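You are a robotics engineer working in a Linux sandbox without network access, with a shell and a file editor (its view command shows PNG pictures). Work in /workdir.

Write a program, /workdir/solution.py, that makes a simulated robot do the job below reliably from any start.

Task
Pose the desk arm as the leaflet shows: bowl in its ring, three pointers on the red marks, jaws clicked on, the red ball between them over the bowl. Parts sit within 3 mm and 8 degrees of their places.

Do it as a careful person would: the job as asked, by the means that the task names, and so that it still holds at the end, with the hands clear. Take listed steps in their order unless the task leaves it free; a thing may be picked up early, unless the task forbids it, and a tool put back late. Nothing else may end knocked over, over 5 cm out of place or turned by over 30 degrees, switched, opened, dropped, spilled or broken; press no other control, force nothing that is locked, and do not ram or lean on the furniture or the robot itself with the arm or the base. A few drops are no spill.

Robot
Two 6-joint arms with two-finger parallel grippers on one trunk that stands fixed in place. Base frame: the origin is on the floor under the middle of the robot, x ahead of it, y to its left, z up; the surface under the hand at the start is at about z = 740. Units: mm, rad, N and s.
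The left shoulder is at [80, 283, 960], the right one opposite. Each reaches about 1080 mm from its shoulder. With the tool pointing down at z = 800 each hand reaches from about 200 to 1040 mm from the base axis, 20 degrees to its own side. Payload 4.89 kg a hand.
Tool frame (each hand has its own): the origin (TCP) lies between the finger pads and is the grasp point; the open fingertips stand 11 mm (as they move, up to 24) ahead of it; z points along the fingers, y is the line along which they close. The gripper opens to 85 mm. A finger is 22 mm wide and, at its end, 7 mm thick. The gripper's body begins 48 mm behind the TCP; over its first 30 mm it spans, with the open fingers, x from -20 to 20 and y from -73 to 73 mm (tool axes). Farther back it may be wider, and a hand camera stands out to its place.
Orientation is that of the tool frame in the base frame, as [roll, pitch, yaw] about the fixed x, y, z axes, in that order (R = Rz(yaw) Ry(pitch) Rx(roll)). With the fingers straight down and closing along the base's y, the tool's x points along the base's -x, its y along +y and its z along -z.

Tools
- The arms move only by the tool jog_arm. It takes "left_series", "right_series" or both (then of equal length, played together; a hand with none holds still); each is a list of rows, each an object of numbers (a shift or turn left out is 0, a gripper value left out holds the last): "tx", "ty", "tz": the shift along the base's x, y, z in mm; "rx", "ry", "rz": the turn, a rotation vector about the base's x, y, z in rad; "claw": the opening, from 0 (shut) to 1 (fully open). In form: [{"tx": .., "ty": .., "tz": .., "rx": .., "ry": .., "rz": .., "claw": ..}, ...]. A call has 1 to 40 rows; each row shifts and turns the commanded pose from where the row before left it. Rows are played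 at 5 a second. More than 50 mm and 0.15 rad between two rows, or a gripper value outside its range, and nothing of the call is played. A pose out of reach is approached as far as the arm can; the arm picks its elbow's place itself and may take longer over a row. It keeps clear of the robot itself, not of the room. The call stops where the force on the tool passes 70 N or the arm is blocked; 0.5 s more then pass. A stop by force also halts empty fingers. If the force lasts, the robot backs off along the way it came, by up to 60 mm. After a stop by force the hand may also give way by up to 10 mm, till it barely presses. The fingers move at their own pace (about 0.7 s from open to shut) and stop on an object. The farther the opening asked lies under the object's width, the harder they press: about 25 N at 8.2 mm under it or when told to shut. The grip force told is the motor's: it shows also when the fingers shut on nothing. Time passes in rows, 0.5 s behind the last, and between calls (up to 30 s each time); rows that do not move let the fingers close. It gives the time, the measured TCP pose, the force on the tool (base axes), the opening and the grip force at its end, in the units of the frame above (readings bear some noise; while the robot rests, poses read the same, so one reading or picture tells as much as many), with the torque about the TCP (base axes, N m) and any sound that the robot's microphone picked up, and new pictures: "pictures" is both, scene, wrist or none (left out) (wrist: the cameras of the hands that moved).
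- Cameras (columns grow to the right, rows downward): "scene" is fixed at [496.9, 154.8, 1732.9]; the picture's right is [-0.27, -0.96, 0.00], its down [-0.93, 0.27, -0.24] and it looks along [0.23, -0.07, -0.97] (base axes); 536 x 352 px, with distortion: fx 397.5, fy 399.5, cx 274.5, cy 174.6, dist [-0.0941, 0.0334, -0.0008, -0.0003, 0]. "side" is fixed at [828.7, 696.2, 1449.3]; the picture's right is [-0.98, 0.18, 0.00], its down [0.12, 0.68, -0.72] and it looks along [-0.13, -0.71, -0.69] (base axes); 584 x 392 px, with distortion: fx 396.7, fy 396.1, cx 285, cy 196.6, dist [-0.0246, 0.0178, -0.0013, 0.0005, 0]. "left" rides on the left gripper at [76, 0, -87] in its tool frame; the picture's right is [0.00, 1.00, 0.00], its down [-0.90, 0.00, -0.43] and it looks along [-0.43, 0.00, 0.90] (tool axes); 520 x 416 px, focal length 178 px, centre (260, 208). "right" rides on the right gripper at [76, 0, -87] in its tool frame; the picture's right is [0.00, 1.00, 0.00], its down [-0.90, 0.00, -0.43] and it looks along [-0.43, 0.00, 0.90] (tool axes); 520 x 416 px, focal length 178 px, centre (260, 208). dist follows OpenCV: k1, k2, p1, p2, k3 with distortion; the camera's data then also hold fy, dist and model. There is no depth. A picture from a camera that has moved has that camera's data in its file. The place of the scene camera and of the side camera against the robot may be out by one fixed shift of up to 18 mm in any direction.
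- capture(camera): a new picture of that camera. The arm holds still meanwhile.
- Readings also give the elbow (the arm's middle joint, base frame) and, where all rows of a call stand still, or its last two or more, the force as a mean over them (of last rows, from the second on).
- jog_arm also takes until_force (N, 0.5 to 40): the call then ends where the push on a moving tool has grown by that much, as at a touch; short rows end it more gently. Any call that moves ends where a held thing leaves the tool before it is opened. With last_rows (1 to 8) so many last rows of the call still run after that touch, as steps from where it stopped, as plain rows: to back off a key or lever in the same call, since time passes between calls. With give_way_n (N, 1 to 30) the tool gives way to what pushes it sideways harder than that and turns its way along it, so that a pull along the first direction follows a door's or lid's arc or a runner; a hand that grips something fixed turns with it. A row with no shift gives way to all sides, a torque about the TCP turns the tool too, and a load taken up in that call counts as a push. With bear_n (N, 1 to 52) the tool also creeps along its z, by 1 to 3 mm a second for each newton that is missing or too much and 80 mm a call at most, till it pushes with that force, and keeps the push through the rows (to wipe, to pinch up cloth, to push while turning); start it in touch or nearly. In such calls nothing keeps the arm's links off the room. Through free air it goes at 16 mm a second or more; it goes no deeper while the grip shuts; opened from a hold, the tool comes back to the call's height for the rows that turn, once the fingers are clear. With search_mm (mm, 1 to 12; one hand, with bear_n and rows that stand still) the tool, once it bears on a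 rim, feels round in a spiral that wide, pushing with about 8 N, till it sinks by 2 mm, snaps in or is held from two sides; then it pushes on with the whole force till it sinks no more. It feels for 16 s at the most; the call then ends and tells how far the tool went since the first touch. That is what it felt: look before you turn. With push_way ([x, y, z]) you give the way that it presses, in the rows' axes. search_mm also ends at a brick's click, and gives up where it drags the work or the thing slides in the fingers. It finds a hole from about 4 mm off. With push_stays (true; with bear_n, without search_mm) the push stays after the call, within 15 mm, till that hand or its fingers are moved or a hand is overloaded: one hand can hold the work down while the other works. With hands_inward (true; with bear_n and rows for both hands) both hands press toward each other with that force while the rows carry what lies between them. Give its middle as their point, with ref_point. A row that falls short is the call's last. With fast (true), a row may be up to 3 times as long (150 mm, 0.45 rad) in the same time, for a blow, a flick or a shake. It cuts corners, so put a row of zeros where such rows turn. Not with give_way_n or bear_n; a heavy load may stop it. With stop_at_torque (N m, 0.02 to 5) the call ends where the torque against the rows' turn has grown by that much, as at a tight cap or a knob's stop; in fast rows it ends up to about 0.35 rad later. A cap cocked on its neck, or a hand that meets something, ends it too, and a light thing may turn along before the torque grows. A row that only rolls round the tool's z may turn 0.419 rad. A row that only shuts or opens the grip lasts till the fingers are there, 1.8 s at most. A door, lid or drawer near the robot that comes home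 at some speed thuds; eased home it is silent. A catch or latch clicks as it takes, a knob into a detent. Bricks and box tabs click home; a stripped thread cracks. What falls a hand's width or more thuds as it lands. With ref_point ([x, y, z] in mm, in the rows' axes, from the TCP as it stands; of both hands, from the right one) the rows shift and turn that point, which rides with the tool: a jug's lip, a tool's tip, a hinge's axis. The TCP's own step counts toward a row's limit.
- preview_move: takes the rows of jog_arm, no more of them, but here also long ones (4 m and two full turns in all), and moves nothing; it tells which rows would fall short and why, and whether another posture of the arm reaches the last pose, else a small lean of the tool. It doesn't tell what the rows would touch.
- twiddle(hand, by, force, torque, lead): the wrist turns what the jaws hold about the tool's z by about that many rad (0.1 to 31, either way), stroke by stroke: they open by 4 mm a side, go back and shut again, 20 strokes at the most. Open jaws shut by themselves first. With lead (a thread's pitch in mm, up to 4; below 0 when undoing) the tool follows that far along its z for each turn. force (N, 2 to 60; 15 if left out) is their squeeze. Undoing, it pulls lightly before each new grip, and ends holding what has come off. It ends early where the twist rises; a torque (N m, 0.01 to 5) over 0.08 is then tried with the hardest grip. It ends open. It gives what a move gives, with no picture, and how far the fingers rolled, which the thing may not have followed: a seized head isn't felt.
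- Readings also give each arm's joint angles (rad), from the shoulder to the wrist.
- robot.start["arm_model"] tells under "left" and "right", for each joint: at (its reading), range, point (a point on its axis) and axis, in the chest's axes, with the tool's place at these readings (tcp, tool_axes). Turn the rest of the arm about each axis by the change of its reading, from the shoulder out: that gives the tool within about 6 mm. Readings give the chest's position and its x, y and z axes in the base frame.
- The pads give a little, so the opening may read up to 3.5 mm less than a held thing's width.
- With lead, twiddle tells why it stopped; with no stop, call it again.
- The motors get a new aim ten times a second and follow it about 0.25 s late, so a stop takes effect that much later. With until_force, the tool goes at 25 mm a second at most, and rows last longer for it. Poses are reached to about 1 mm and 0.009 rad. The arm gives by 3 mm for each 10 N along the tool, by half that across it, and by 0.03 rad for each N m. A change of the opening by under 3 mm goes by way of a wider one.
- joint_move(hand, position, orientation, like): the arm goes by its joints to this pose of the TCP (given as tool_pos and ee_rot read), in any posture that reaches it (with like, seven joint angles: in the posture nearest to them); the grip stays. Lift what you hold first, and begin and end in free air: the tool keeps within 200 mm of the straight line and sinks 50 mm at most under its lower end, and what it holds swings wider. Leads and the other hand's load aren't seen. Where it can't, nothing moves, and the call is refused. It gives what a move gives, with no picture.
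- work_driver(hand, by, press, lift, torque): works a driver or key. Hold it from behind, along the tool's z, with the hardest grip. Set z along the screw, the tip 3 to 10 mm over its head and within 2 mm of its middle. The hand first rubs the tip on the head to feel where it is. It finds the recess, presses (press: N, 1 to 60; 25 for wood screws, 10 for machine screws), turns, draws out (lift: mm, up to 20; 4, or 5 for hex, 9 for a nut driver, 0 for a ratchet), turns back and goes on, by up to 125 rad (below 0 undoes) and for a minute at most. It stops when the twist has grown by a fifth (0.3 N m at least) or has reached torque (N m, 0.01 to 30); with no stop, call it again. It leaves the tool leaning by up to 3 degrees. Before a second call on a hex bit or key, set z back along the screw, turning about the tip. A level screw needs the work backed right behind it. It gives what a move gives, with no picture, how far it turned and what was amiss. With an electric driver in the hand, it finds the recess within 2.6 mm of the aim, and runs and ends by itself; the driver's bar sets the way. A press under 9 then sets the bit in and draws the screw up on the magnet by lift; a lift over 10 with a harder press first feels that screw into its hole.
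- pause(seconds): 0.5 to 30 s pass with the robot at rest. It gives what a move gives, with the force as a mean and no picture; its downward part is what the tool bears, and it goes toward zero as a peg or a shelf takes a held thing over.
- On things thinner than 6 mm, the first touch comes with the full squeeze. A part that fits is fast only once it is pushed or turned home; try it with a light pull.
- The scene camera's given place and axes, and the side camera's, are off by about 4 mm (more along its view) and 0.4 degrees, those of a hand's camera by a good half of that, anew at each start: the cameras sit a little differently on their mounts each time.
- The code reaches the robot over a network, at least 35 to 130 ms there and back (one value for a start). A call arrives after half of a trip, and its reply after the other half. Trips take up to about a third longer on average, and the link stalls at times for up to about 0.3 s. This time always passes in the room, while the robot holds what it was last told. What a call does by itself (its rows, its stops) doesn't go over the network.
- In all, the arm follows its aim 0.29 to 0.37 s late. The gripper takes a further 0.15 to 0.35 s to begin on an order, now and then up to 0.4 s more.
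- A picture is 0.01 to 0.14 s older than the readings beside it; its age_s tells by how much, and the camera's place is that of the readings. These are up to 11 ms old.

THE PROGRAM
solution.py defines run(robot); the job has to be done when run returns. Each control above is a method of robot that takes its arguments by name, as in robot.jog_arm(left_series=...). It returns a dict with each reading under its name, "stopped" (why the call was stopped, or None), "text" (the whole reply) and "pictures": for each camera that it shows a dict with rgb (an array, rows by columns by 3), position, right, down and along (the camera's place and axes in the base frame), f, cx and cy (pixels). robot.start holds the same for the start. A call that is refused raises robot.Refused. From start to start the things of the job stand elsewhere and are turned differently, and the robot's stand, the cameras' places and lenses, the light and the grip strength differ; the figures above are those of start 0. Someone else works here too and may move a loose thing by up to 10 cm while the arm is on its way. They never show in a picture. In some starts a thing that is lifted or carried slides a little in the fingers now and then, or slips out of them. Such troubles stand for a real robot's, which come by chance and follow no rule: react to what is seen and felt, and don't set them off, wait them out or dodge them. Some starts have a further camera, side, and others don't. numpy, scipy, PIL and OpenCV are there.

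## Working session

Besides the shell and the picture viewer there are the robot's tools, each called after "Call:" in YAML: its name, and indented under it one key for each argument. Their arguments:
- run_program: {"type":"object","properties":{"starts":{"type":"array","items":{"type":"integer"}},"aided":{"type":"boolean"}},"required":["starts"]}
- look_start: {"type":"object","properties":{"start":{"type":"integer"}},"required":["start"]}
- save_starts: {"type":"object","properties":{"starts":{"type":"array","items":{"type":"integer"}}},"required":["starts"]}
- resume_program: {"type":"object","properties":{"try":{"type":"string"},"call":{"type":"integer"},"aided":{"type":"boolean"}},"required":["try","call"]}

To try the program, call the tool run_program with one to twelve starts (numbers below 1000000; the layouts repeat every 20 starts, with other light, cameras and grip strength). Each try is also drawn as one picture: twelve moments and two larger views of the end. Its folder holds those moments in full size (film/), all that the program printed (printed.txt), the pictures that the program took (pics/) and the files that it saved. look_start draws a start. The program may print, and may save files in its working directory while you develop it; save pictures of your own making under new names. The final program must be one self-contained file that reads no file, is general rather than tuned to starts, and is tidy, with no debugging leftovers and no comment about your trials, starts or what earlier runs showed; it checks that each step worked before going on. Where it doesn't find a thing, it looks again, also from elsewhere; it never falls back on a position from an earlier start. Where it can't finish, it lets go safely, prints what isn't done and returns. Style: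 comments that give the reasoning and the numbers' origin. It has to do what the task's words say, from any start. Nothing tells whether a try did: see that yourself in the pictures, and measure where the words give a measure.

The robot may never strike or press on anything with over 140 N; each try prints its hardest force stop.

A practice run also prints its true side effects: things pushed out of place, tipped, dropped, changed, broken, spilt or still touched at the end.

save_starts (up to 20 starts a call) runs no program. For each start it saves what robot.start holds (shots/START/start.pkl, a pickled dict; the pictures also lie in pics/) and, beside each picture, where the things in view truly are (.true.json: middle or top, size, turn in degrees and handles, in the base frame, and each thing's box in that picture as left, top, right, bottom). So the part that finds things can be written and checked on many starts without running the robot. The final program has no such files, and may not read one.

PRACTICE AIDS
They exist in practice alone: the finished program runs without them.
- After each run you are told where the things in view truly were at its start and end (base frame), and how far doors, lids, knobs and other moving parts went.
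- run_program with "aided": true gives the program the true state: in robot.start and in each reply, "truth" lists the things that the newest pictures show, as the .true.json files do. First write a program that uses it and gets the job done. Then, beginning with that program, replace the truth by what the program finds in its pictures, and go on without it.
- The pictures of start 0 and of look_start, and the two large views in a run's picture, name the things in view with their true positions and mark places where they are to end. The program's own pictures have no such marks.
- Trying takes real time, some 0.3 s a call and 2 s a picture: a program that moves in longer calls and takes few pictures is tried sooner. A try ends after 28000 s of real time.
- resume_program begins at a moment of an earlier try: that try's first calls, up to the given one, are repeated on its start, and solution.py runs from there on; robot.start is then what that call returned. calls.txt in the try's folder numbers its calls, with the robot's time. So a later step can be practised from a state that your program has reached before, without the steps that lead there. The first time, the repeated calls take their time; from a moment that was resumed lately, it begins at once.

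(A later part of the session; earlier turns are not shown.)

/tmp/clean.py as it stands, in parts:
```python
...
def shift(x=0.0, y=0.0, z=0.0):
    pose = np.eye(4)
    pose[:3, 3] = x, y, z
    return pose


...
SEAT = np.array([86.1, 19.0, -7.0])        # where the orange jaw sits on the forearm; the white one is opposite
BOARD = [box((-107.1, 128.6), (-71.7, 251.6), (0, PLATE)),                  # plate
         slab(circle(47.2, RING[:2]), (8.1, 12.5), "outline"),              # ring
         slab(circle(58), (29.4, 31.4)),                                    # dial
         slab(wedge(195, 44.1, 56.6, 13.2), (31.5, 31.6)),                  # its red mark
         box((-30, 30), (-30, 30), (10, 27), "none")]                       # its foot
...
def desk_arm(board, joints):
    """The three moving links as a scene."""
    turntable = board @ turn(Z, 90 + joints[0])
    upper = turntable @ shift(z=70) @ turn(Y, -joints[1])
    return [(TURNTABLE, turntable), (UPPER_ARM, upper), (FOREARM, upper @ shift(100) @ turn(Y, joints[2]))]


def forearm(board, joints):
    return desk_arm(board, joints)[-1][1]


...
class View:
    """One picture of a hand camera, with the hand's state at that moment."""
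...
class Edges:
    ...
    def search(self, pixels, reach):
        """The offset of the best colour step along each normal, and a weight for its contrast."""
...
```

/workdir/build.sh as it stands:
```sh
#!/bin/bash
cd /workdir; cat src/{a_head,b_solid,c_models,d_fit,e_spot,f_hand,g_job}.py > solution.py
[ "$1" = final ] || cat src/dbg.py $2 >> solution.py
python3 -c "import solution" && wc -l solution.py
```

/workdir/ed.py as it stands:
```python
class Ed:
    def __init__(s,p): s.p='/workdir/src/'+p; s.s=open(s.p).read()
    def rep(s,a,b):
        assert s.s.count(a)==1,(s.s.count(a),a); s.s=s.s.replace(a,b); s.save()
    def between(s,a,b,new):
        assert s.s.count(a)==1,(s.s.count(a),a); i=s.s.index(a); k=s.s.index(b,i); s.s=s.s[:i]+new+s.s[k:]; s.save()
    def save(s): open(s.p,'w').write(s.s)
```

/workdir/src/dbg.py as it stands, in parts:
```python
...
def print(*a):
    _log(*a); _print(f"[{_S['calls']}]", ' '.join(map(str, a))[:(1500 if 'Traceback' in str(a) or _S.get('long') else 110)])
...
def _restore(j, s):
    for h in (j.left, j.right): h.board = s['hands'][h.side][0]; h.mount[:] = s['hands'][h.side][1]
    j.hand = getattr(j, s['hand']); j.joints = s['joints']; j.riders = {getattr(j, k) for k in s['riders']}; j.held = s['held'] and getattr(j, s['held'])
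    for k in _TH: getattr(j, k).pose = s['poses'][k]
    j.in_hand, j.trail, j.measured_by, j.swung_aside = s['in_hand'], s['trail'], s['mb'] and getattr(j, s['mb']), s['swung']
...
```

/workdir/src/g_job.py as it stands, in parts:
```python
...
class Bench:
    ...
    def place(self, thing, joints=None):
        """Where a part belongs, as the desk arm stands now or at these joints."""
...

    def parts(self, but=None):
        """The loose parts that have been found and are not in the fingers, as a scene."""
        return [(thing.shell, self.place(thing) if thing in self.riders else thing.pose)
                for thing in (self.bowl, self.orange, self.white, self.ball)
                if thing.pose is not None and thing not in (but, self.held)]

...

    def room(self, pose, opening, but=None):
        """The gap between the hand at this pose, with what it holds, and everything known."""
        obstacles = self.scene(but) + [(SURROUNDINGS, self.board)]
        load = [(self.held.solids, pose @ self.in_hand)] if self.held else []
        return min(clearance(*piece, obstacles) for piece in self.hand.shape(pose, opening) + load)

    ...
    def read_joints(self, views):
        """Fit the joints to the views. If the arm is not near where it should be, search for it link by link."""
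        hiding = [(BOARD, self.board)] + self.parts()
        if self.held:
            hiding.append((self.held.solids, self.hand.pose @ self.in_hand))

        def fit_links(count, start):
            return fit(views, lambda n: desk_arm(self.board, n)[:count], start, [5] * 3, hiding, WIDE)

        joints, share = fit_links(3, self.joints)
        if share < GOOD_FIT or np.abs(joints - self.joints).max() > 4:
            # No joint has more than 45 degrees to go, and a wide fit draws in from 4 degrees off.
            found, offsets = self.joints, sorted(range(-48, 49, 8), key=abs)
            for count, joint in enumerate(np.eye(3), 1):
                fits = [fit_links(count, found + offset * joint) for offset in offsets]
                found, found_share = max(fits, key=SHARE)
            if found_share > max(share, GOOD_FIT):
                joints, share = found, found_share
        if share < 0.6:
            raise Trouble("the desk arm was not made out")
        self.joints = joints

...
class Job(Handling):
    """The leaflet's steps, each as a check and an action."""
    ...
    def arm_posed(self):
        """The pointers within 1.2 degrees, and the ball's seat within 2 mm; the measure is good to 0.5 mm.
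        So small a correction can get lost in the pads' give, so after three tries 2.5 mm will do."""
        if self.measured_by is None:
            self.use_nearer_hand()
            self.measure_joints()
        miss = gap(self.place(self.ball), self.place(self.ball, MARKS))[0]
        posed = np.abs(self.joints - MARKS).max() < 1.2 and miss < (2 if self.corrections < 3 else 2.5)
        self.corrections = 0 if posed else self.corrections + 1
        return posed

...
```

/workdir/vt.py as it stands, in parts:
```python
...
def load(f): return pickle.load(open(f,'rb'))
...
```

Call:
run_program:
  starts: [500,502,503,504,505,506,507,508,509,510,511,512]
  aided: true

```text
start 500: the program ran to its end; ended at 834 s after 505 calls; force stops 0; side effects: none; picture: runs/065_start500/film.png
truly, at the start (base frame, mm): target bowl middle [839.0, -170.0, 778.0], turned 149.0 degrees; red trial ball middle [865.0, 305.0, 758.0], turned 90.0 degrees; orange jaw middle [722.0, 279.0, 748.0], turned 89.0 degrees; white jaw middle [804.0, 280.0, 748.0], turned 107.0 degrees; arm turntable middle [764.0, -55.0, 794.0], turned to -30.0 degrees (shut -60.0, open 75.0); upper arm link middle [801.0, 9.0, 810.0], turned to -0.0 degrees (shut -5.0, open 100.0); forearm link middle [842.0, 79.0, 809.0], turned to 0.0 degrees (shut -20.0, open 90.0); green bus lead middle [753.0, 600.0, 743.0]
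truly, at the end (base frame, mm): target bowl middle [714.0, 137.0, 786.0], turned 149.0 degrees; red trial ball middle [714.0, 137.0, 890.0], turned 104.0 degrees; orange jaw middle [701.0, 114.0, 882.0], turned 135.0 degrees; white jaw middle [735.0, 122.0, 882.0], turned 135.0 degrees
truly, parts that move: arm turntable turns from -60 (shut) to 75 (open) degrees: -30 at the start, -30.3 to 15.4 on the way, 15.1 at the end; upper arm link turns from -5 (shut) to 100 (open) degrees: -0 at the start, -0.1 to 46.1 on the way, 45.2 at the end; forearm link turns from -20 (shut) to 90 (open) degrees: 0 at the start, -1.2 to 45.2 on the way, 45.1 at the end
[222] Trouble: the left hand ended 14 mm from its aim: stopped in row 8 (left hand): the held thing left the tool; t
[263] Trouble: the left hand ended 1 mm from its aim: stopped in row 7 (left hand): the held thing left the tool; th
[348] Trouble: the left hand ended 20 mm from its aim: stopped in row 7 (left hand): the held thing left the tool; t
[505] real 706 cpu 98 pics 105

start 502: the program ran to its end; ended at 721 s after 443 calls; force stops 0; side effects: none; picture: runs/065_start502/film.png
truly, at the start (base frame, mm): target bowl middle [745.0, -269.0, 778.0], turned 94.0 degrees; red trial ball middle [915.0, 305.0, 758.0], turned 90.0 degrees; orange jaw middle [637.0, 216.0, 748.0], turned 111.0 degrees; white jaw middle [837.0, 308.0, 748.0], turned 104.0 degrees; arm turntable middle [814.0, -55.0, 794.0], turned to -30.0 degrees (shut -60.0, open 75.0); upper arm link middle [851.0, 9.0, 810.0], turned to -0.0 degrees (shut -5.0, open 100.0); yellow trial ball middle [915.0, 255.0, 758.0], turned 90.0 degrees; green trial ball middle [915.0, 355.0, 758.0], turned 90.0 degrees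; forearm link middle [892.0, 79.0, 809.0], turned to 0.0 degrees (shut -20.0, open 90.0)
truly, at the end (base frame, mm): target bowl middle [765.0, 138.0, 786.0], turned 91.0 degrees; red trial ball middle [763.0, 136.0, 890.0], turned 105.0 degrees; orange jaw middle [751.0, 114.0, 883.0], turned 135.0 degrees; white jaw middle [785.0, 122.0, 883.0], turned 135.0 degrees
truly, parts that move: arm turntable turns from -60 (shut) to 75 (open) degrees: -30 at the start, -30.7 to 15.5 on the way, 15.2 at the end; upper arm link turns from -5 (shut) to 100 (open) degrees: -0 at the start, -0 to 45.6 on the way, 45.5 at the end; forearm link turns from -20 (shut) to 90 (open) degrees: 0 at the start, -1.4 to 45.7 on the way, 45.4 at the end
[209] Trouble: the orange jaw is no longer where it was seen
[443] real 610 cpu 89 pics 87

start 503: the program ran to its end; ended at 747 s after 431 calls; force stops 0; side effects: none; picture: runs/065_start503/film.png
truly, at the start (base frame, mm): target bowl middle [841.0, -268.0, 778.0], turned 21.0 degrees; red trial ball middle [865.0, 255.0, 758.0], turned 90.0 degrees; orange jaw middle [605.0, 205.0, 748.0], turned 143.0 degrees; white jaw middle [791.0, 236.0, 748.0], turned -108.0 degrees; arm turntable middle [764.0, -105.0, 794.0], turned to -30.0 degrees (shut -60.0, open 75.0); green trial ball middle [865.0, 305.0, 758.0], turned 90.0 degrees; green bus lead middle [753.0, 550.0, 743.0]; upper arm link middle [801.0, -41.0, 810.0], turned to -0.0 degrees (shut -5.0, open 100.0); yellow trial ball middle [865.0, 205.0, 758.0], turned 90.0 degrees; green bus plug middle [854.0, 524.0, 747.0], turned -90.0 degrees; forearm link middle [842.0, 29.0, 809.0], turned to 0.0 degrees (shut -20.0, open 90.0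); green bus plug middle [854.0, 576.0, 747.0], turned -90.0 degrees
truly, at the end (base frame, mm): target bowl middle [714.0, 88.0, 786.0], turned 20.0 degrees; red trial ball middle [714.0, 87.0, 890.0], turned 106.0 degrees; orange jaw middle [702.0, 64.0, 883.0], turned 135.0 degrees; white jaw middle [735.0, 73.0, 883.0], turned 135.0 degrees
truly, parts that move: arm turntable turns from -60 (shut) to 75 (open) degrees: -30 at the start, -30.4 to 15.3 on the way, 14.9 at the end; upper arm link turns from -5 (shut) to 100 (open) degrees: -0 at the start, -0 to 45.2 on the way, 45.1 at the end; forearm link turns from -20 (shut) to 90 (open) degrees: 0 at the start, -1.2 to 45.3 on the way, 44.7 at the end
[54] Trouble: the bowl is no longer where it was seen
[431] real 577 cpu 66 pics 87

start 504: the program ran to its end; ended at 770 s after 451 calls; force stops 0; side effects: none; picture: runs/065_start504/film.png
truly, at the start (base frame, mm): target bowl middle [687.0, -308.0, 778.0], turned 62.0 degrees; red trial ball middle [815.0, 205.0, 758.0], turned 90.0 degrees; orange jaw middle [634.0, 174.0, 748.0], turned 106.0 degrees; white jaw middle [744.0, 190.0, 748.0], turned 126.0 degrees; arm turntable middle [714.0, -155.0, 794.0], turned to -30.0 degrees (shut -60.0, open 75.0); green bus lead middle [703.0, 500.0, 743.0]; upper arm link middle [751.0, -91.0, 810.0], turned to -0.0 degrees (shut -5.0, open 100.0); green trial ball middle [815.0, 255.0, 758.0], turned 90.0 degrees; green bus plug middle [804.0, 474.0, 747.0], turned -90.0 degrees; green bus plug middle [804.0, 526.0, 747.0], turned -90.0 degrees; forearm link middle [792.0, -21.0, 809.0], turned to 0.0 degrees (shut -20.0, open 90.0); yellow trial ball middle [815.0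, 155.0, 758.0], turned 90.0 degrees; white bus lead middle [703.0, 630.0, 743.0]; white bus plug middle [804.0, 604.0, 747.0], turned -90.0 degrees; white bus plug middle [804.0, 656.0, 747.0], turned -90.0 degrees; leaflet middle [1003.0, 159.0, 873.0], turned -83.0 degrees
truly, at the end (base frame, mm): target bowl middle [664.0, 37.0, 786.0], turned 64.0 degrees; red trial ball middle [666.0, 37.0, 889.0], turned 99.0 degrees; orange jaw middle [653.0, 15.0, 881.0], turned 134.0 degrees; white jaw middle [687.0, 23.0, 881.0], turned 134.0 degrees
truly, parts that move: arm turntable turns from -60 (shut) to 75 (open) degrees: -30 at the start, -30.3 to 16.1 on the way, 14.6 at the end; upper arm link turns from -5 (shut) to 100 (open) degrees: -0 at the start, -0 to 46 on the way, 45.3 at the end; forearm link turns from -20 (shut) to 90 (open) degrees: 0 at the start, -2 to 45.9 on the way, 45.6 at the end
[451] real 672 cpu 96 pics 95

start 505: the program ran to its end; ended at 658 s after 405 calls; force stops 0; side effects: none; picture: runs/065_start505/film.png
truly, at the start (base frame, mm): target bowl middle [657.0, -248.0, 778.0], turned 80.0 degrees; red trial ball middle [765.0, 305.0, 758.0], turned 90.0 degrees; orange jaw middle [604.0, 312.0, 748.0], turned 111.0 degrees; white jaw middle [683.0, 260.0, 748.0], turned 122.0 degrees; arm turntable middle [664.0, -55.0, 794.0], turned to -30.0 degrees (shut -60.0, open 75.0); upper arm link middle [701.0, 9.0, 810.0], turned to -0.0 degrees (shut -5.0, open 100.0); green trial ball middle [765.0, 355.0, 758.0], turned 90.0 degrees; yellow trial ball middle [765.0, 255.0, 758.0], turned 90.0 degrees; forearm link middle [742.0, 79.0, 809.0], turned to 0.0 degrees (shut -20.0, open 90.0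); green bus lead middle [653.0, 600.0, 743.0]; green bus plug middle [754.0, 574.0, 747.0], turned -90.0 degrees; green bus plug middle [754.0, 626.0, 747.0], turned -90.0 degrees
truly, at the end (base frame, mm): target bowl middle [614.0, 137.0, 786.0], turned 81.0 degrees; red trial ball middle [615.0, 138.0, 889.0], turned 104.0 degrees; orange jaw middle [602.0, 115.0, 882.0], turned 134.0 degrees; white jaw middle [636.0, 123.0, 882.0], turned 134.0 degrees; green bus lead middle [653.0, 600.0, 743.0]
truly, parts that move: arm turntable turns from -60 (shut) to 75 (open) degrees: -30 at the start, -30.2 to 15.7 on the way, 14.7 at the end; upper arm link turns from -5 (shut) to 100 (open) degrees: -0 at the start, -0 to 45.8 on the way, 44.7 at the end; forearm link turns from -20 (shut) to 90 (open) degrees: 0 at the start, -1.1 to 44.8 on the way, 44.6 at the end
[405] real 527 cpu 60 pics 81

start 506: the program ran to its end; ended at 644 s after 406 calls; force stops 0; side effects: none; picture: runs/065_start506/film.png
truly, at the start (base frame, mm): target bowl middle [677.0, -369.0, 778.0], turned 133.0 degrees; red trial ball middle [815.0, 155.0, 758.0], turned 90.0 degrees; orange jaw middle [610.0, 125.0, 748.0], turned 126.0 degrees; white jaw middle [709.0, 144.0, 748.0], turned 115.0 degrees; arm turntable middle [714.0, -205.0, 794.0], turned to -30.0 degrees (shut -60.0, open 75.0); green trial ball middle [815.0, 205.0, 758.0], turned 90.0 degrees; upper arm link middle [751.0, -141.0, 810.0], turned to -0.0 degrees (shut -5.0, open 100.0); yellow trial ball middle [815.0, 105.0, 758.0], turned 90.0 degrees; green bus lead middle [703.0, 450.0, 743.0]; green bus plug middle [804.0, 424.0, 747.0], turned -90.0 degrees; forearm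 link middle [792.0, -71.0, 809.0], turned to 0.0 degrees (shut -20.0, open 90.0); leaflet middle [956.0, 104.0, 873.0], turned -87.0 degrees; green bus plug middle [804.0, 476.0, 747.0], turned -90.0 degrees
truly, at the end (base frame, mm): target bowl middle [665.0, -13.0, 786.0], turned 134.0 degrees; red trial ball middle [663.0, -13.0, 887.0], turned 106.0 degrees; orange jaw middle [651.0, -35.0, 880.0], turned 136.0 degrees; white jaw middle [685.0, -27.0, 880.0], turned 135.0 degrees
truly, parts that move: arm turntable turns from -60 (shut) to 75 (open) degrees: -30 at the start, -30 to 15.3 on the way, 15.1 at the end; upper arm link turns from -5 (shut) to 100 (open) degrees: -0 at the start, -0.1 to 45.1 on the way, 44.8 at the end; forearm link turns from -20 (shut) to 90 (open) degrees: 0 at the start, -2.9 to 45.7 on the way, 45.7 at the end
[406] real 539 cpu 62 pics 80

start 507: the program ran to its end; ended at 673 s after 376 calls; force stops 0; side effects: none; picture: runs/065_start507/film.png
truly, at the start (base frame, mm): target bowl middle [720.0, -208.0, 778.0], turned 168.0 degrees; red trial ball middle [765.0, 355.0, 758.0], turned 90.0 degrees; orange jaw middle [536.0, 304.0, 748.0], turned 122.0 degrees; white jaw middle [655.0, 357.0, 748.0], turned 112.0 degrees; arm turntable middle [664.0, -5.0, 794.0], turned to -30.0 degrees (shut -60.0, open 75.0); upper arm link middle [701.0, 59.0, 810.0], turned to -0.0 degrees (shut -5.0, open 100.0); green trial ball middle [765.0, 405.0, 758.0], turned 90.0 degrees; yellow trial ball middle [765.0, 305.0, 758.0], turned 90.0 degrees; forearm link middle [742.0, 129.0, 809.0], turned to 0.0 degrees (shut -20.0, open 90.0); green bus lead middle [653.0, 650.0, 743.0]; green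 bus plug middle [754.0, 624.0, 747.0], turned -90.0 degrees; leaflet middle [959.0, 293.0, 873.0], turned -96.0 degrees; green bus plug middle [754.0, 676.0, 747.0], turned -90.0 degrees
truly, at the end (base frame, mm): target bowl middle [613.0, 187.0, 786.0], turned 167.0 degrees; red trial ball middle [614.0, 187.0, 890.0], turned 106.0 degrees; orange jaw middle [602.0, 165.0, 882.0], turned 135.0 degrees; white jaw middle [636.0, 173.0, 882.0], turned 135.0 degrees; green bus lead middle [653.0, 650.0, 743.0]
truly, parts that move: arm turntable turns from -60 (shut) to 75 (open) degrees: -30 at the start, -30.4 to 15.4 on the way, 14.7 at the end; upper arm link turns from -5 (shut) to 100 (open) degrees: -0 at the start, -0.1 to 45 on the way, 45 at the end; forearm link turns from -20 (shut) to 90 (open) degrees: 0 at the start, -1.4 to 44.9 on the way, 44.8 at the end
[52] Trouble: the bowl is no longer where it was seen
[376] real 531 cpu 58 pics 79

start 508: the program ran to its end; ended at 804 s after 452 calls; force stops 0; side effects: none; picture: runs/065_start508/film.png
truly, at the start (base frame, mm): target bowl middle [948.0, -307.0, 778.0], turned -84.0 degrees; red trial ball middle [915.0, 305.0, 758.0], turned 90.0 degrees; orange jaw middle [696.0, 262.0, 748.0], turned 137.0 degrees; white jaw middle [806.0, 295.0, 748.0], turned 121.0 degrees; arm turntable middle [814.0, -55.0, 794.0], turned to -30.0 degrees (shut -60.0, open 75.0); upper arm link middle [851.0, 9.0, 810.0], turned to -0.0 degrees (shut -5.0, open 100.0); forearm link middle [892.0, 79.0, 809.0], turned to 0.0 degrees (shut -20.0, open 90.0)
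truly, at the end (base frame, mm): target bowl middle [764.0, 138.0, 786.0], turned -90.0 degrees; red trial ball middle [763.0, 137.0, 888.0], turned 106.0 degrees; orange jaw middle [750.0, 115.0, 881.0], turned 136.0 degrees; white jaw middle [785.0, 123.0, 881.0], turned 135.0 degrees
truly, parts that move: arm turntable turns from -60 (shut) to 75 (open) degrees: -30 at the start, -30.2 to 15.9 on the way, 15.2 at the end; upper arm link turns from -5 (shut) to 100 (open) degrees: -0 at the start, -0 to 45.3 on the way, 44.7 at the end; forearm link turns from -20 (shut) to 90 (open) degrees: 0 at the start, -1.1 to 45.1 on the way, 44.9 at the end
[73] Trouble: the bowl does not sit right in the fingers
[104] Trouble: the bowl does not sit right in the fingers
[452] real 600 cpu 67 pics 88

start 509: the program ran to its end; ended at 679 s after 390 calls; force stops 0; side effects: none; picture: runs/065_start509/film.png
truly, at the start (base frame, mm): target bowl middle [718.0, -199.0, 778.0], turned -103.0 degrees; red trial ball middle [815.0, 355.0, 758.0], turned 90.0 degrees; orange jaw middle [659.0, 362.0, 748.0], turned 105.0 degrees; white jaw middle [743.0, 327.0, 748.0], turned 108.0 degrees; arm turntable middle [714.0, -5.0, 794.0], turned to -30.0 degrees (shut -60.0, open 75.0); upper arm link middle [751.0, 59.0, 810.0], turned to -0.0 degrees (shut -5.0, open 100.0); forearm link middle [792.0, 129.0, 809.0], turned to 0.0 degrees (shut -20.0, open 90.0); green trial ball middle [815.0, 405.0, 758.0], turned 90.0 degrees; yellow trial ball middle [815.0, 305.0, 758.0], turned 90.0 degrees; green bus lead middle [703.0, 650.0, 743.0]; green bus plug middle [804.0, 624.0, 747.0], turned -90.0 degrees; green bus plug middle [804.0, 676.0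, 747.0], turned -90.0 degrees
truly, at the end (base frame, mm): target bowl middle [664.0, 188.0, 786.0], turned -103.0 degrees; red trial ball middle [664.0, 187.0, 890.0], turned 107.0 degrees; orange jaw middle [652.0, 165.0, 882.0], turned 135.0 degrees; white jaw middle [686.0, 173.0, 882.0], turned 135.0 degrees
truly, parts that move: arm turntable turns from -60 (shut) to 75 (open) degrees: -30 at the start, -30.3 to 15.4 on the way, 14.8 at the end; upper arm link turns from -5 (shut) to 100 (open) degrees: -0 at the start, -0 to 46.1 on the way, 45.2 at the end; forearm link turns from -20 (shut) to 90 (open) degrees: 0 at the start, -1.8 to 45.2 on the way, 45.1 at the end
[390] real 542 cpu 64 pics 80

start 510: the program ran to its end; ended at 706 s after 418 calls; force stops 0; side effects: none; picture: runs/065_start510/film.png
truly, at the start (base frame, mm): target bowl middle [745.0, -301.0, 778.0], turned 122.0 degrees; red trial ball middle [815.0, 255.0, 758.0], turned 90.0 degrees; orange jaw middle [611.0, 232.0, 748.0], turned 106.0 degrees; white jaw middle [723.0, 261.0, 748.0], turned 112.0 degrees; arm turntable middle [714.0, -105.0, 794.0], turned to -30.0 degrees (shut -60.0, open 75.0); upper arm link middle [751.0, -41.0, 810.0], turned to -0.0 degrees (shut -5.0, open 100.0); forearm link middle [792.0, 29.0, 809.0], turned to 0.0 degrees (shut -20.0, open 90.0); green trial ball middle [815.0, 305.0, 758.0], turned 90.0 degrees; yellow trial ball middle [815.0, 205.0, 758.0], turned 90.0 degrees; green bus lead middle [703.0, 550.0, 743.0]
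truly, at the end (base frame, mm): target bowl middle [664.0, 88.0, 786.0], turned 120.0 degrees; red trial ball middle [663.0, 87.0, 888.0], turned 105.0 degrees; orange jaw middle [651.0, 65.0, 880.0], turned 135.0 degrees; white jaw middle [685.0, 73.0, 880.0], turned 135.0 degrees
truly, parts that move: arm turntable turns from -60 (shut) to 75 (open) degrees: -30 at the start, -30.3 to 15.2 on the way, 15 at the end; upper arm link turns from -5 (shut) to 100 (open) degrees: -0 at the start, -0 to 45.8 on the way, 44.8 at the end; forearm link turns from -20 (shut) to 90 (open) degrees: 0 at the start, -0.7 to 45.7 on the way, 45.5 at the end
[418] real 577 cpu 63 pics 86

start 511: the program ran to its end; ended at 921 s after 608 calls; force stops 0; side effects: none; picture: runs/065_start511/film.png
truly, at the start (base frame, mm): target bowl middle [820.0, -425.0, 778.0], turned -81.0 degrees; red trial ball middle [915.0, 155.0, 758.0], turned 90.0 degrees; orange jaw middle [652.0, 40.0, 748.0], turned 115.0 degrees; white jaw middle [765.0, 137.0, 748.0], turned 110.0 degrees; arm turntable middle [814.0, -204.0, 794.0], turned to -30.0 degrees (shut -60.0, open 75.0); green bus lead middle [803.0, 451.0, 743.0]; green trial ball middle [915.0, 205.0, 758.0], turned 90.0 degrees; green bus plug middle [904.0, 424.0, 747.0], turned -90.0 degrees; upper arm link middle [851.0, -141.0, 810.0], turned to -0.0 degrees (shut -5.0, open 100.0); green bus plug middle [904.0, 476.0, 747.0], turned -90.0 degrees; white bus lead middle [803.0, 581.0, 743.0]; yellow trial ball middle [915.0, 105.0, 758.0], turned 90.0 degrees
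truly, at the end (base frame, mm): target bowl middle [765.0, -13.0, 786.0], turned -80.0 degrees; red trial ball middle [764.0, -13.0, 889.0], turned 100.0 degrees; orange jaw middle [752.0, -35.0, 881.0], turned 134.0 degrees; white jaw middle [785.0, -27.0, 881.0], turned 135.0 degrees
truly, parts that move: arm turntable turns from -60 (shut) to 75 (open) degrees: -30 at the start, -30.1 to 15.5 on the way, 15 at the end; upper arm link turns from -5 (shut) to 100 (open) degrees: -0 at the start, -0.1 to 45.5 on the way, 44.9 at the end; forearm link turns from -20 (shut) to 90 (open) degrees: 0 at the start, -2 to 45.9 on the way, 45.3 at the end
[608] real 715 cpu 88 pics 111

start 512: the program ran to its end; ended at 680 s after 428 calls; force stops 0; side effects: none; picture: runs/065_start512/film.png
truly, at the start (base frame, mm): target bowl middle [694.0, -457.0, 778.0], turned 85.0 degrees; red trial ball middle [865.0, 155.0, 758.0], turned 90.0 degrees; orange jaw middle [587.0, 41.0, 748.0], turned 107.0 degrees; white jaw middle [794.0, 131.0, 748.0], turned 124.0 degrees; arm turntable middle [764.0, -205.0, 794.0], turned to -30.0 degrees (shut -60.0, open 75.0); upper arm link middle [801.0, -141.0, 810.0], turned to -0.0 degrees (shut -5.0, open 100.0); forearm link middle [842.0, -71.0, 809.0], turned to 0.0 degrees (shut -20.0, open 90.0); green trial ball middle [865.0, 205.0, 758.0], turned 90.0 degrees; green bus lead middle [753.0, 450.0, 743.0]; yellow trial ball middle [865.0, 105.0, 758.0], turned 90.0 degrees; green bus plug middle [854.0, 424.0, 747.0], turned -90.0 degrees
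truly, at the end (base frame, mm): target bowl middle [714.0, -13.0, 786.0], turned 84.0 degrees; red trial ball middle [713.0, -13.0, 889.0], turned 105.0 degrees; orange jaw middle [701.0, -36.0, 882.0], turned 135.0 degrees; white jaw middle [735.0, -27.0, 882.0], turned 135.0 degrees
truly, parts that move: arm turntable turns from -60 (shut) to 75 (open) degrees: -30 at the start, -30.2 to 15.4 on the way, 15.1 at the end; upper arm link turns from -5 (shut) to 100 (open) degrees: -0 at the start, -0.1 to 45.2 on the way, 45.1 at the end; forearm link turns from -20 (shut) to 90 (open) degrees: 0 at the start, -2.3 to 45.2 on the way, 45.2 at the end
[57] Trouble: the bowl is no longer where it was seen
[428] real 572 cpu 68 pics 88
```

```bash
cd /workdir; cat > t42.py <<'E'
import pickle,glob,sys,numpy as np, solution as s
np.set_printoptions(precision=1,suppress=True,linewidth=200)
out=[]
for d in sys.argv[1:]:
    v=pickle.load(open(sorted(glob.glob(d+'/v*.pkl'))[-1],'rb')); T=v['truth']
    if 'ball' not in v['state']['riders'] and v['state']['poses']['ball'] is None: continue
    j=np.array([T[k]['now'] for k in ('arm turntable','upper arm link','forearm link')])
    seat=lambda q:(s.forearm(np.eye(4),q)@s.shift(s.SEAT[0]+42.1,0,s.SEAT[2]+15.4))[:3,3]
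    tm=np.linalg.norm(seat(j)-seat(s.MARKS)); mm=np.linalg.norm(seat(v['state']['joints'])-seat(s.MARKS))
    n=sum('STATE pose_arm' in l for l in open(d+'/log.txt'))
    out.append((tm,mm,np.linalg.norm(seat(j)-seat(v['state']['joints'])),n))
o=np.array(out); print(len(o)); print('true',np.sort(o[:,0])); print('meas',np.sort(o[:,1])); print('err',np.sort(o[:,2])); print('poses',np.sort(o[:,3]))
E
python3 t42.py runs/06[0145]_*
```

```text
40
true [0.1 0.2 0.3 0.4 0.4 0.5 0.6 0.6 0.6 0.7 0.7 0.8 0.8 0.8 0.8 0.9 0.9 1.  1.  1.  1.1 1.1 1.1 1.1 1.1 1.2 1.3 1.4 1.4 1.4 1.5 1.5 1.5 1.6 1.6 1.6 1.7 1.8 1.9 2.3]
meas [0.3 0.3 0.4 0.4 0.4 0.5 0.5 0.7 0.7 0.7 0.8 0.9 0.9 0.9 0.9 1.  1.  1.  1.1 1.1 1.1 1.2 1.2 1.3 1.4 1.5 1.5 1.6 1.6 1.6 1.6 1.6 1.7 1.7 1.8 1.8 1.9 1.9 1.9 2. ]
err [0.1 0.2 0.2 0.2 0.3 0.3 0.3 0.3 0.3 0.3 0.3 0.3 0.3 0.3 0.4 0.4 0.5 0.5 0.5 0.5 0.5 0.5 0.5 0.5 0.6 0.7 0.7 0.8 0.8 0.9 0.9 0.9 1.  1.1 1.1 1.1 1.4 1.7 1.8 1.8]
poses [2. 2. 2. 2. 2. 2. 2. 2. 2. 2. 2. 2. 2. 3. 3. 3. 3. 3. 3. 3. 3. 3. 3. 3. 3. 3. 3. 3. 4. 4. 4. 4. 4. 4. 5. 5. 5. 6. 6. 6.]
```

```bash
cd /workdir; cat > t43.py <<'E'
import pickle,re,sys,numpy as np, solution as s, collections
np.set_printoptions(precision=2,suppress=True,linewidth=200)
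seat=lambda q:(s.forearm(np.eye(4),q)@s.shift(s.SEAT[0]+42.1,0,s.SEAT[2]+15.4))[:3,3]
G=collections.defaultdict(list)
for d in sys.argv[1:]:
    last={}
    for l in open(d+'/log.txt'):
        m=re.search(r'fit read_joints \[(\d+), (\d+)\] \[(.*?)\] ([\d.]+) \[(.*?)\]',l)
        if m: last.setdefault(int(m.group(1)),(np.array(m.group(3).split(),float),float(m.group(4)),np.array(eval(m.group(5)))))
    for n,(j,q,t) in last.items():
        if np.abs(t-s.MARKS).max()>3: continue
        v=pickle.load(open(f'{d}/v{n:03d}.pkl','rb'))
        G[v['side'],min(len(v['state']['riders']),2)].append((*(j-t),*(seat(j)-seat(t)),np.linalg.norm(seat(j)-seat(t)),q,d,n))
for k,g in sorted(G.items()):
    a=np.array([x[:8] for x in g],float); print(k,len(a),'mean',a.mean(0),'sd',a.std(0)[:7],'max',a[:,6].max())
    for i in np.argsort(-a[:,6])[:3]: print('     ',g[i][8:],a[i])
E
python3 t43.py runs/06[0145]_*
```

```text
('left', 0) 49 mean [ 0.01  0.06  0.04 -0.01 -0.09  0.13  0.52  0.9 ] sd [0.08 0.14 0.23 0.25 0.2  0.49 0.31] max 1.6175463663965368
      ('runs/065_start511', 35) [-0.17 -0.07  0.56  0.52  0.34 -1.49  1.62  0.89]
      ('runs/065_start512', 38) [-0.14 -0.06  0.4   0.43  0.26 -1.1   1.21  0.92]
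      ('runs/065_start504', 42) [ 0.07  0.11 -0.3  -0.18 -0.25  1.05  1.1   0.89]
('left', 1) 41 mean [-0.02  0.11  0.22  0.09 -0.1  -0.11  0.65  0.88] sd [0.1  0.13 0.31 0.32 0.21 0.66 0.43] max 2.124367289468734
      ('runs/061_start417', 52) [-0.22 -0.09  0.74  0.69  0.39 -1.97  2.12  0.85]
      ('runs/064_start421', 48) [-0.17  0.28  1.26  0.64 -0.11 -1.85  1.96  0.84]
      ('runs/065_start512', 46) [-0.16  0.    0.62  0.52  0.22 -1.39  1.5   0.91]
('left', 2) 131 mean [-0.02  0.08  0.21  0.09 -0.06 -0.2   0.69  0.88] sd [0.1  0.13 0.29 0.34 0.22 0.67 0.43] max 2.5376766994852966
      ('runs/064_start421', 60) [-0.2   0.17  1.35  0.72  0.01 -2.43  2.54  0.82]
      ('runs/065_start503', 54) [-0.19 -0.12  0.73  0.58  0.39 -2.05  2.17  0.91]
      ('runs/065_start512', 80) [-0.12 -0.26  0.37  0.3   0.5  -1.73  1.83  0.87]
('right', 0) 32 mean [ 0.03  0.08 -0.06 -0.06 -0.14  0.41  0.7   0.89] sd [0.08 0.17 0.25 0.25 0.26 0.54 0.35] max 1.5148211147877773
      ('runs/065_start504', 37) [ 0.12  0.13 -0.44 -0.33 -0.38  1.43  1.51  0.82]
      ('runs/065_start504', 40) [-0.01  0.2  -0.32  0.12 -0.3   1.41  1.45  0.83]
      ('runs/061_start437', 43) [ 0.15  0.44  0.26 -0.36 -0.68  0.95  1.22  0.86]
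('right', 2) 62 mean [ 0.03  0.08  0.05 -0.08 -0.13  0.18  0.58  0.88] sd [0.09 0.12 0.24 0.29 0.19 0.54 0.35] max 2.188834112127212
      ('runs/065_start504', 66) [ 0.14  0.02 -0.92 -0.43 -0.26  2.13  2.19  0.75]
      ('runs/061_start417', 88) [ 0.2   0.16 -0.21 -0.61 -0.41  1.03  1.26  0.9 ]
      ('runs/065_start511', 75) [ 0.   -0.1   0.39 -0.05  0.17 -1.22  1.23  0.89]
```

```bash
cd /workdir; cat src/d_fit.py; nproc
```

```text
# ---------------------------------------------------------------- pictures and model fits

# A right fit finds 0.8 to 1 of its edge points, a wrong one mostly under 0.6.
GOOD_FIT, SURE_FIT = 0.68, 0.85
# How many pixels the rounds of a fit search, for a close guess and for a rough one.
NARROW, WIDE = (3, 2, 2), (12, 8, 6, 4, 3, 2, 2)
SHARE = itemgetter(1)          # of a fit's result


class View:
    """One picture of a hand camera, with the hand's state at that moment."""

    def __init__(self, picture, tool, opening, mount):
        self.rgb = cv2.GaussianBlur(picture["rgb"].astype(np.float32), (0, 0), 0.6)
        self.focal = picture["f"]
        # The given centre counts from the picture's corner, array indices from a pixel's middle.
        self.centre = np.array([picture["cx"], picture["cy"]]) - 0.5
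        self.given = np.eye(4)
        self.given[:3] = np.column_stack([picture[k] for k in ("right", "down", "along", "position")])
        self.tool, self.gripper, self.mount = tool, gripper(round(opening, 1)), mount

    @property
    def camera(self):
        """The given camera pose with the hand's calibration applied."""
        return self.given @ nudge(self.mount)

    def project(self, points, camera=None):
        local = apply(inverse(self.camera if camera is None else camera), points)
        return self.centre + self.focal * local[..., :2] / np.maximum(local[..., 2:], 1e-3)

    def inside(self, pixels, margin=4):
        return ((pixels > margin) & (pixels < np.array(self.rgb.shape[1::-1]) - margin)).all(-1)

    def colours(self, pixels):
        return cv2.remap(self.rgb, pixels.astype(np.float32), None, cv2.INTER_CUBIC,
                         borderMode=cv2.BORDER_REPLICATE)


class Edges:
    """Points on the edges that a scene should show in a view, and where the picture has them.

    A scene is a list of (solids, pose). Only the first `fitted` entries give points; the rest, and
    the gripper, just hide them.
    """

    def __init__(self, view, camera, scene, fitted, reach):
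        self.view = view
        pieces = [(k, solid, pose) for k, (solids, pose) in enumerate(scene + [(view.gripper, view.tool)])
                  for solid in solids]
        rows = [self.sample(view, camera, n, *piece) for n, piece in enumerate(pieces) if piece[0] < fitted]
        piece, self.part, self.local, world, self.normal = map(np.concatenate, zip(*rows))
        pixels = view.project(world, camera)
        keep = np.flatnonzero(view.inside(pixels))
        for n, (_, solid, pose) in enumerate(pieces):
            back = inverse(pose)
            keep = keep[(piece[keep] == n) | ~solid.hides(apply(back, camera[:3, 3]), apply(back, world[keep]))]
        keep = keep[~self.crowded(pixels[keep], self.normal[keep], max(3.2, reach))]
        self.part, self.local, self.normal = self.part[keep], self.local[keep], self.normal[keep]
        self.offset, self.weight = self.search(pixels[keep], reach)
        self.found = pixels[keep] + self.offset[:, None] * self.normal

    @staticmethod
    def sample(view, camera, number, part, solid, pose):
        """Points about 2.5 pixels apart along a piece's edges, with the edges' normals in the picture."""
        ends = solid.seen_edges(apply(inverse(pose), camera[:3, 3]))
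        ends = ends[apply(inverse(camera) @ pose, ends)[..., 2].min(1) > 15]
        run = np.diff(view.project(apply(pose, ends), camera), axis=1)[:, 0]
        length = np.linalg.norm(run, axis=1) + 1e-9
        counts = np.minimum(length / 2.5 + 0.7, 150).astype(int)
        edge = np.repeat(np.arange(len(ends)), counts)
        share = (np.arange(len(edge)) - np.repeat(np.cumsum(counts) - counts, counts) + 0.5) / counts[edge]
        local = ends[edge, 0] + share[:, None] * (ends[edge, 1] - ends[edge, 0])
        normal = (run[:, ::-1] * [1, -1] / length[:, None])[edge]
        return np.full(len(edge), number), np.full(len(edge), part), local, apply(pose, local), normal

    @staticmethod
    def crowded(pixels, normal, radius):
        """Parallel edges within the search's reach get mixed up, and under 3 pixels apart they merge."""
        crowd = np.zeros(len(pixels), bool)
        i, j = cKDTree(pixels).query_pairs(radius, output_type="ndarray").T
        apart = np.abs(((pixels[i] - pixels[j]) * normal[i]).sum(1))
        near = (np.abs((normal[i] * normal[j]).sum(1)) > 0.9) & (apart > 0.8)
        crowd[i[near]] = crowd[j[near]] = True
        return crowd

    def search(self, pixels, reach):
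        """The offset of the best colour step along each normal, and a weight for its contrast."""
        if not len(pixels):
            return np.zeros(0), np.zeros(0)
        steps = np.arange(-reach - 1, reach + 1.1, 0.5)
        line = pixels[:, None] + steps[:, None] * self.normal[:, None]
        along = self.normal[:, None, ::-1] * [1, -1]
        colours = sum(self.view.colours(line + k * along) for k in (-1, 0, 1)) / 3
        slope = np.linalg.norm(colours[:, 2:] - colours[:, :-2], axis=2)
        before, here, after = slope[:, :-2], slope[:, 1:-1], slope[:, 2:]
        peaks = np.where((here >= before) & (here > after), here, 0)
        best = np.argmax(np.sqrt(peaks) * np.exp(-(steps[2:-2] / reach) ** 2), axis=1)
        before, here, after, peak = (a[np.arange(len(best)), best] for a in (before, here, after, peaks))
        fine = 0.25 * (after - before) / np.maximum(2 * here - before - after, 1e-6)
        # Grain and soft shadows give steps of up to 4 grey levels a pixel; from 16 on an edge is clear.
        return steps[2:-2][best] + fine.clip(-0.25, 0.25), ((peak - 4) / 12).clip(0, 1)

    def misses(self, camera, scene):
        """How far, in pixels, the scene's edges lie from those found."""
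        poses = np.array([pose for _, pose in scene])[self.part]
        world = np.einsum("nij,nj->ni", poses[:, :3, :3], self.local) + poses[:, :3, 3]
        return ((self.view.project(world, camera) - self.found) * self.normal).sum(1)


def fit(views, scene, guess, spread, hiding=(), reaches=(6, 4, 2.5, 2, 2), camera=None):
    """Adjust the numbers `guess` till the edges of scene(numbers) lie on those in the views.

    spread is how far each number may plausibly be off, reaches how many pixels each round searches.
    With camera(view, numbers), the numbers may also move the cameras. Returns the numbers and the
    share of the model's edge points that found an edge within a pixel.
    """
    guess, spread, hiding = np.array(guess, float), np.array(spread, float), list(hiding)
    camera = camera or (lambda view, numbers: view.camera)

    def look(numbers, reach):
        parts = scene(numbers)
        return [Edges(view, camera(view, numbers), parts + hiding, len(parts), reach) for view in views]

    def misses(numbers):
        parts = scene(numbers)
        return np.concatenate([e.misses(camera(e.view, numbers), parts) for e in edges])

    numbers = guess.copy()
    for reach in reaches:
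        edges = look(numbers, reach)
        contrast = np.concatenate([e.weight for e in edges])
        miss = misses(numbers)
        slopes = np.column_stack([(misses(numbers + d) - miss) / 0.01 for d in 0.01 * np.eye(len(guess))])
        # Weighted least squares, in which points far from the consensus count less and less.
        step = np.zeros(len(guess))
        for scale in (reach / 2, reach / 3, reach / 4, reach / 4):
            weight = contrast / (1 + ((miss + slopes @ step) / scale) ** 2) ** 2
            normal = slopes.T @ (weight[:, None] * slopes) + np.diag(spread ** -2)
            step = -np.linalg.solve(normal, slopes.T @ (weight * miss) + (numbers - guess) / spread ** 2)
        numbers += step
    hits = np.concatenate([(np.abs(e.offset) < 1) & (e.weight > 0.15) for e in look(numbers, 2)])
    return numbers, hits.sum() / max(len(hits), 20)


def best_fit(fits):
    """The best of a lazy series of results with their shares; a sure one ends the series."""
    best = None, 0
    for result, share in fits:
        if share > best[1]:
            best = result, share
        if share > SURE_FIT:
            break
    return best


2
```

```bash
cd /workdir; cat > t44.py <<'E'
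import pickle,re,sys,glob,numpy as np, solution as s, collections
from multiprocessing import Pool
np.set_printoptions(precision=2,suppress=True,linewidth=200)
F=s._fit
seat=lambda q:(s.forearm(np.eye(4),q)@s.shift(s.SEAT[0]+42.1,0,s.SEAT[2]+15.4))[:3,3]
class R: start={}; Refused=Exception
def load(d,n):
    v=pickle.load(open(f'{d}/v{n:03d}.pkl','rb')); T=np.eye(4); T[:3,:3]=v['R']; T[:3,3]=v['p']
    return s.View(v,T,v['opening'],v['mount']),v
def cases(dirs):
    out=[]
    for d in dirs:
        seen=set()
        for l in open(d+'/log.txt'):
            m=re.search(r'fit read_joints \[(\d+), (\d+)\] \[(.*?)\] ([\d.]+) \[(.*?)\]',l)
            if m and m.group(1) not in seen:
                seen.add(m.group(1)); t=np.array(eval(m.group(5)))
                if np.abs(t-s.MARKS).max()<3: out.append((d,int(m.group(1)),int(m.group(2)),t))
    return out
def one(c):
    d,a,b,t=c; (A,va),(B,_)=load(d,a),load(d,b)
    j=s.Job(R()); s._restore(j,va['state']); board=j.board
    if len(j.riders)<2: return None
    jaws=[x for x in j.riders if x is not j.ball]
    hid=[(s.BOARD,board)]+j.parts()
    hid2=[(s.BOARD,board)]+[(x.shell,x.pose) for x in (j.bowl,j.orange,j.white,j.ball) if x.pose is not None and x not in j.riders]
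    arm=lambda n:s.desk_arm(board,n)
    withj=lambda n:arm(n)+[(x.solids,j.place(x,n)) for x in jaws]
    withb=lambda n:arm(n)+[(x.solids,j.place(x,n)) for x in j.riders]
    ball=[(j.ball.solids,j.place(j.ball))] if j.ball in j.riders else []
    r={}
    r['base']=F([A,B],arm,j.joints,[5]*3,hid,s.WIDE)
    r['again']=F([A,B],arm,r['base'][0],[5]*3,hid,s.NARROW)
    r['jaws']=F([A,B],withj,j.joints,[5]*3,hid2+ball,s.WIDE)
    r['all']=F([A,B],withb,j.joints,[5]*3,hid2,s.WIDE)
    return va['side'],d,a,{k:np.r_[n-t,seat(n)-seat(t),np.linalg.norm(seat(n)-seat(t)),q] for k,(n,q) in r.items()}
if __name__=='__main__':
    with Pool(2) as p: res=[x for x in p.map(one,cases(sys.argv[1:])) if x]
    for side in ('left','right'):
        for k in res[0][3]:
            a=np.array([x[3][k] for x in res if x[0]==side]); print(side,k.ljust(6),len(a),'mean',a.mean(0),'sd',a.std(0)[:6],'top',np.sort(a[:,6])[-4:],'minq',a[:,7].min().round(2))
E
OMP_NUM_THREADS=1 OPENBLAS_NUM_THREADS=1 timeout 550 python3 t44.py runs/06[0145]_*
```

```text
left base   131 mean [-0.02  0.08  0.21  0.09 -0.06 -0.2   0.69  0.88] sd [0.1  0.13 0.29 0.34 0.22 0.67] top [1.81 1.83 2.18 2.52] minq 0.79
left again  131 mean [-0.02  0.08  0.21  0.09 -0.06 -0.2   0.7   0.88] sd [0.11 0.14 0.29 0.34 0.22 0.67] top [1.78 1.82 2.19 2.56] minq 0.79
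left jaws   131 mean [-0.03  0.08  0.2   0.11 -0.06 -0.18  0.55  0.88] sd [0.1  0.13 0.19 0.31 0.21 0.43] top [1.24 1.26 1.47 1.48] minq 0.8
left all    131 mean [-0.03  0.08  0.2   0.11 -0.06 -0.17  0.54  0.88] sd [0.09 0.13 0.19 0.3  0.21 0.42] top [1.18 1.26 1.39 1.42] minq 0.81
right base   62 mean [ 0.03  0.09  0.05 -0.08 -0.13  0.18  0.59  0.88] sd [0.09 0.12 0.24 0.29 0.19 0.54] top [1.21 1.23 1.27 2.18] minq 0.75
right again  62 mean [ 0.03  0.09  0.05 -0.08 -0.14  0.18  0.59  0.88] sd [0.09 0.12 0.24 0.29 0.19 0.54] top [1.22 1.24 1.28 2.19] minq 0.75
right jaws   62 mean [ 0.02  0.12  0.12 -0.02 -0.15  0.15  0.46  0.9 ] sd [0.08 0.13 0.17 0.25 0.19 0.35] top [0.96 0.97 0.98 1.14] minq 0.81
right all    62 mean [ 0.02  0.12  0.11 -0.02 -0.15  0.16  0.46  0.9 ] sd [0.08 0.13 0.17 0.25 0.19 0.35] top [0.96 0.97 0.98 1.14] minq 0.81
```

```bash
cd /workdir; python3 - <<'E'
from ed import Ed
e=Ed('g_job.py')
e.between('    def parts(self, but=None):','    def room(self','''    def assembly(self, joints):
        """The desk arm's links and the parts that ride on them, as a scene."""
        return desk_arm(self.board, joints) + [(thing.solids, self.place(thing, joints)) for thing in self.riders]

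    def parts(self, but=None):
        """The loose parts that have been found and are not in the fingers, as a scene."""
        return [(thing.shell, thing.pose) for thing in (self.bowl, self.orange, self.white, self.ball)
                if thing.pose is not None and thing not in (but, self.held, *self.riders)]

    def scene(self, but=None):
        return [(BOARD, self.board)] + self.assembly(self.joints) + self.parts(but)

''')
e.rep('''        """Fit the joints to the views. If the arm is not near where it should be, search for it link by link."""
''','''        """Fit the joints to the views; the jaws, once they are on, double the forearm's lever for that.
        If the arm is not near where it should be, search for it link by link."""
''')
e.rep('''lambda n: desk_arm(self.board, n)[:count], start''','''lambda n: self.assembly(n)[:count], start''')
e.rep('''        joints, share = fit_links(3, self.joints)''','''        joints, share = fit_links(None, self.joints)''')
e.rep('''            for count, joint in enumerate(np.eye(3), 1):''','''            for count, joint in zip((1, 2, None), np.eye(3)):''')
e.rep('''within 2 mm; the measure is good to 0.5 mm.
''','''within 2 mm, which leaves 1 mm for the measure.
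''')
E
grep -n "riders" src/g_job.py; grep -n "class Thing" -A32 src/e_spot.py; ./build.sh
```

```text
24:        self.riders = set()        # the parts that ride on the forearm
44:        return desk_arm(self.board, joints) + [(thing.solids, self.place(thing, joints)) for thing in self.riders]
49:                if thing.pose is not None and thing not in (but, self.held, *self.riders)]
625:        put_on = thing in self.riders
627:            self.riders.remove(thing)
633:            self.riders.add(thing)
668:                self.riders.add(jaw)
684:            self.riders.add(self.ball)
18:class Thing:
19-    """A part to be found.
20-
21-    shades: how high `measure` is on each of its solids, where the table has 0. height: the level of
22-    what is seen from above. rests: how it may lie on a surface. pitch: mm to a pixel of the search.
23-    turns: 1 for each of its axes about which a turn shows. shell: its solids as an obstacle.
24-    """
25-
26-    def __init__(self, name, solids, measure, shades, height, rests=(np.eye(4),), yaw_step=360, pitch=1.5,
27-                 turns=(1, 1, 1), shell=None):
28-        self.name, self.solids, self.measure, self.shades = name, solids, measure, shades
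29-        self.height, self.rests, self.yaw_step, self.pitch = height, rests, yaw_step, pitch
30-        self.freedom, self.shell = np.r_[1, 1, 1, turns].clip(1e-3), shell or solids
31-        self.pose = None
32-        self.missed = []           # the grips that have failed since it was last picked up
33-
34-    def stencil(self, pose):
35-        """The thing from above, and a mask for the band along its edges; both centred on the origin."""
36-        corners = [apply(pose, solid.corners) for solid in self.solids]
37-        half = int(max(np.abs(c[:, :2]).max() for c in corners) / self.pitch) + 6
38-        shape = np.zeros((2 * half + 1, 2 * half + 1), np.float32)
39-        for points, shade in sorted(zip(corners, self.shades), key=lambda pair: pair[0][:, 2].max()):
40-            outline = cv2.convexHull(np.int32(16 * (points[:, :2] / self.pitch + half)))
41-            cv2.fillConvexPoly(shape, outline, shade, shift=4)
42-        mask = np.float32(cv2.morphologyEx(shape, cv2.MORPH_GRADIENT, np.ones((9, 9))) > 0)
43-        shape = cv2.GaussianBlur(shape, (0, 0), 0.8)
44-        shape = mask * (shape - np.average(shape, weights=mask))
45-        return shape / np.sqrt((shape ** 2).sum() * mask.sum()), mask / mask.sum()
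46-
47-    def spot(self, view, centre, radius, rest):
48-        """Likely poses within a square on the table, best first, by correlation with its stencil."""
49-        steps = np.arange(-radius, radius, self.pitch)
50-        xs, ys = np.meshgrid(centre[0] + steps, centre[1] + steps)
1518 solution.py
```

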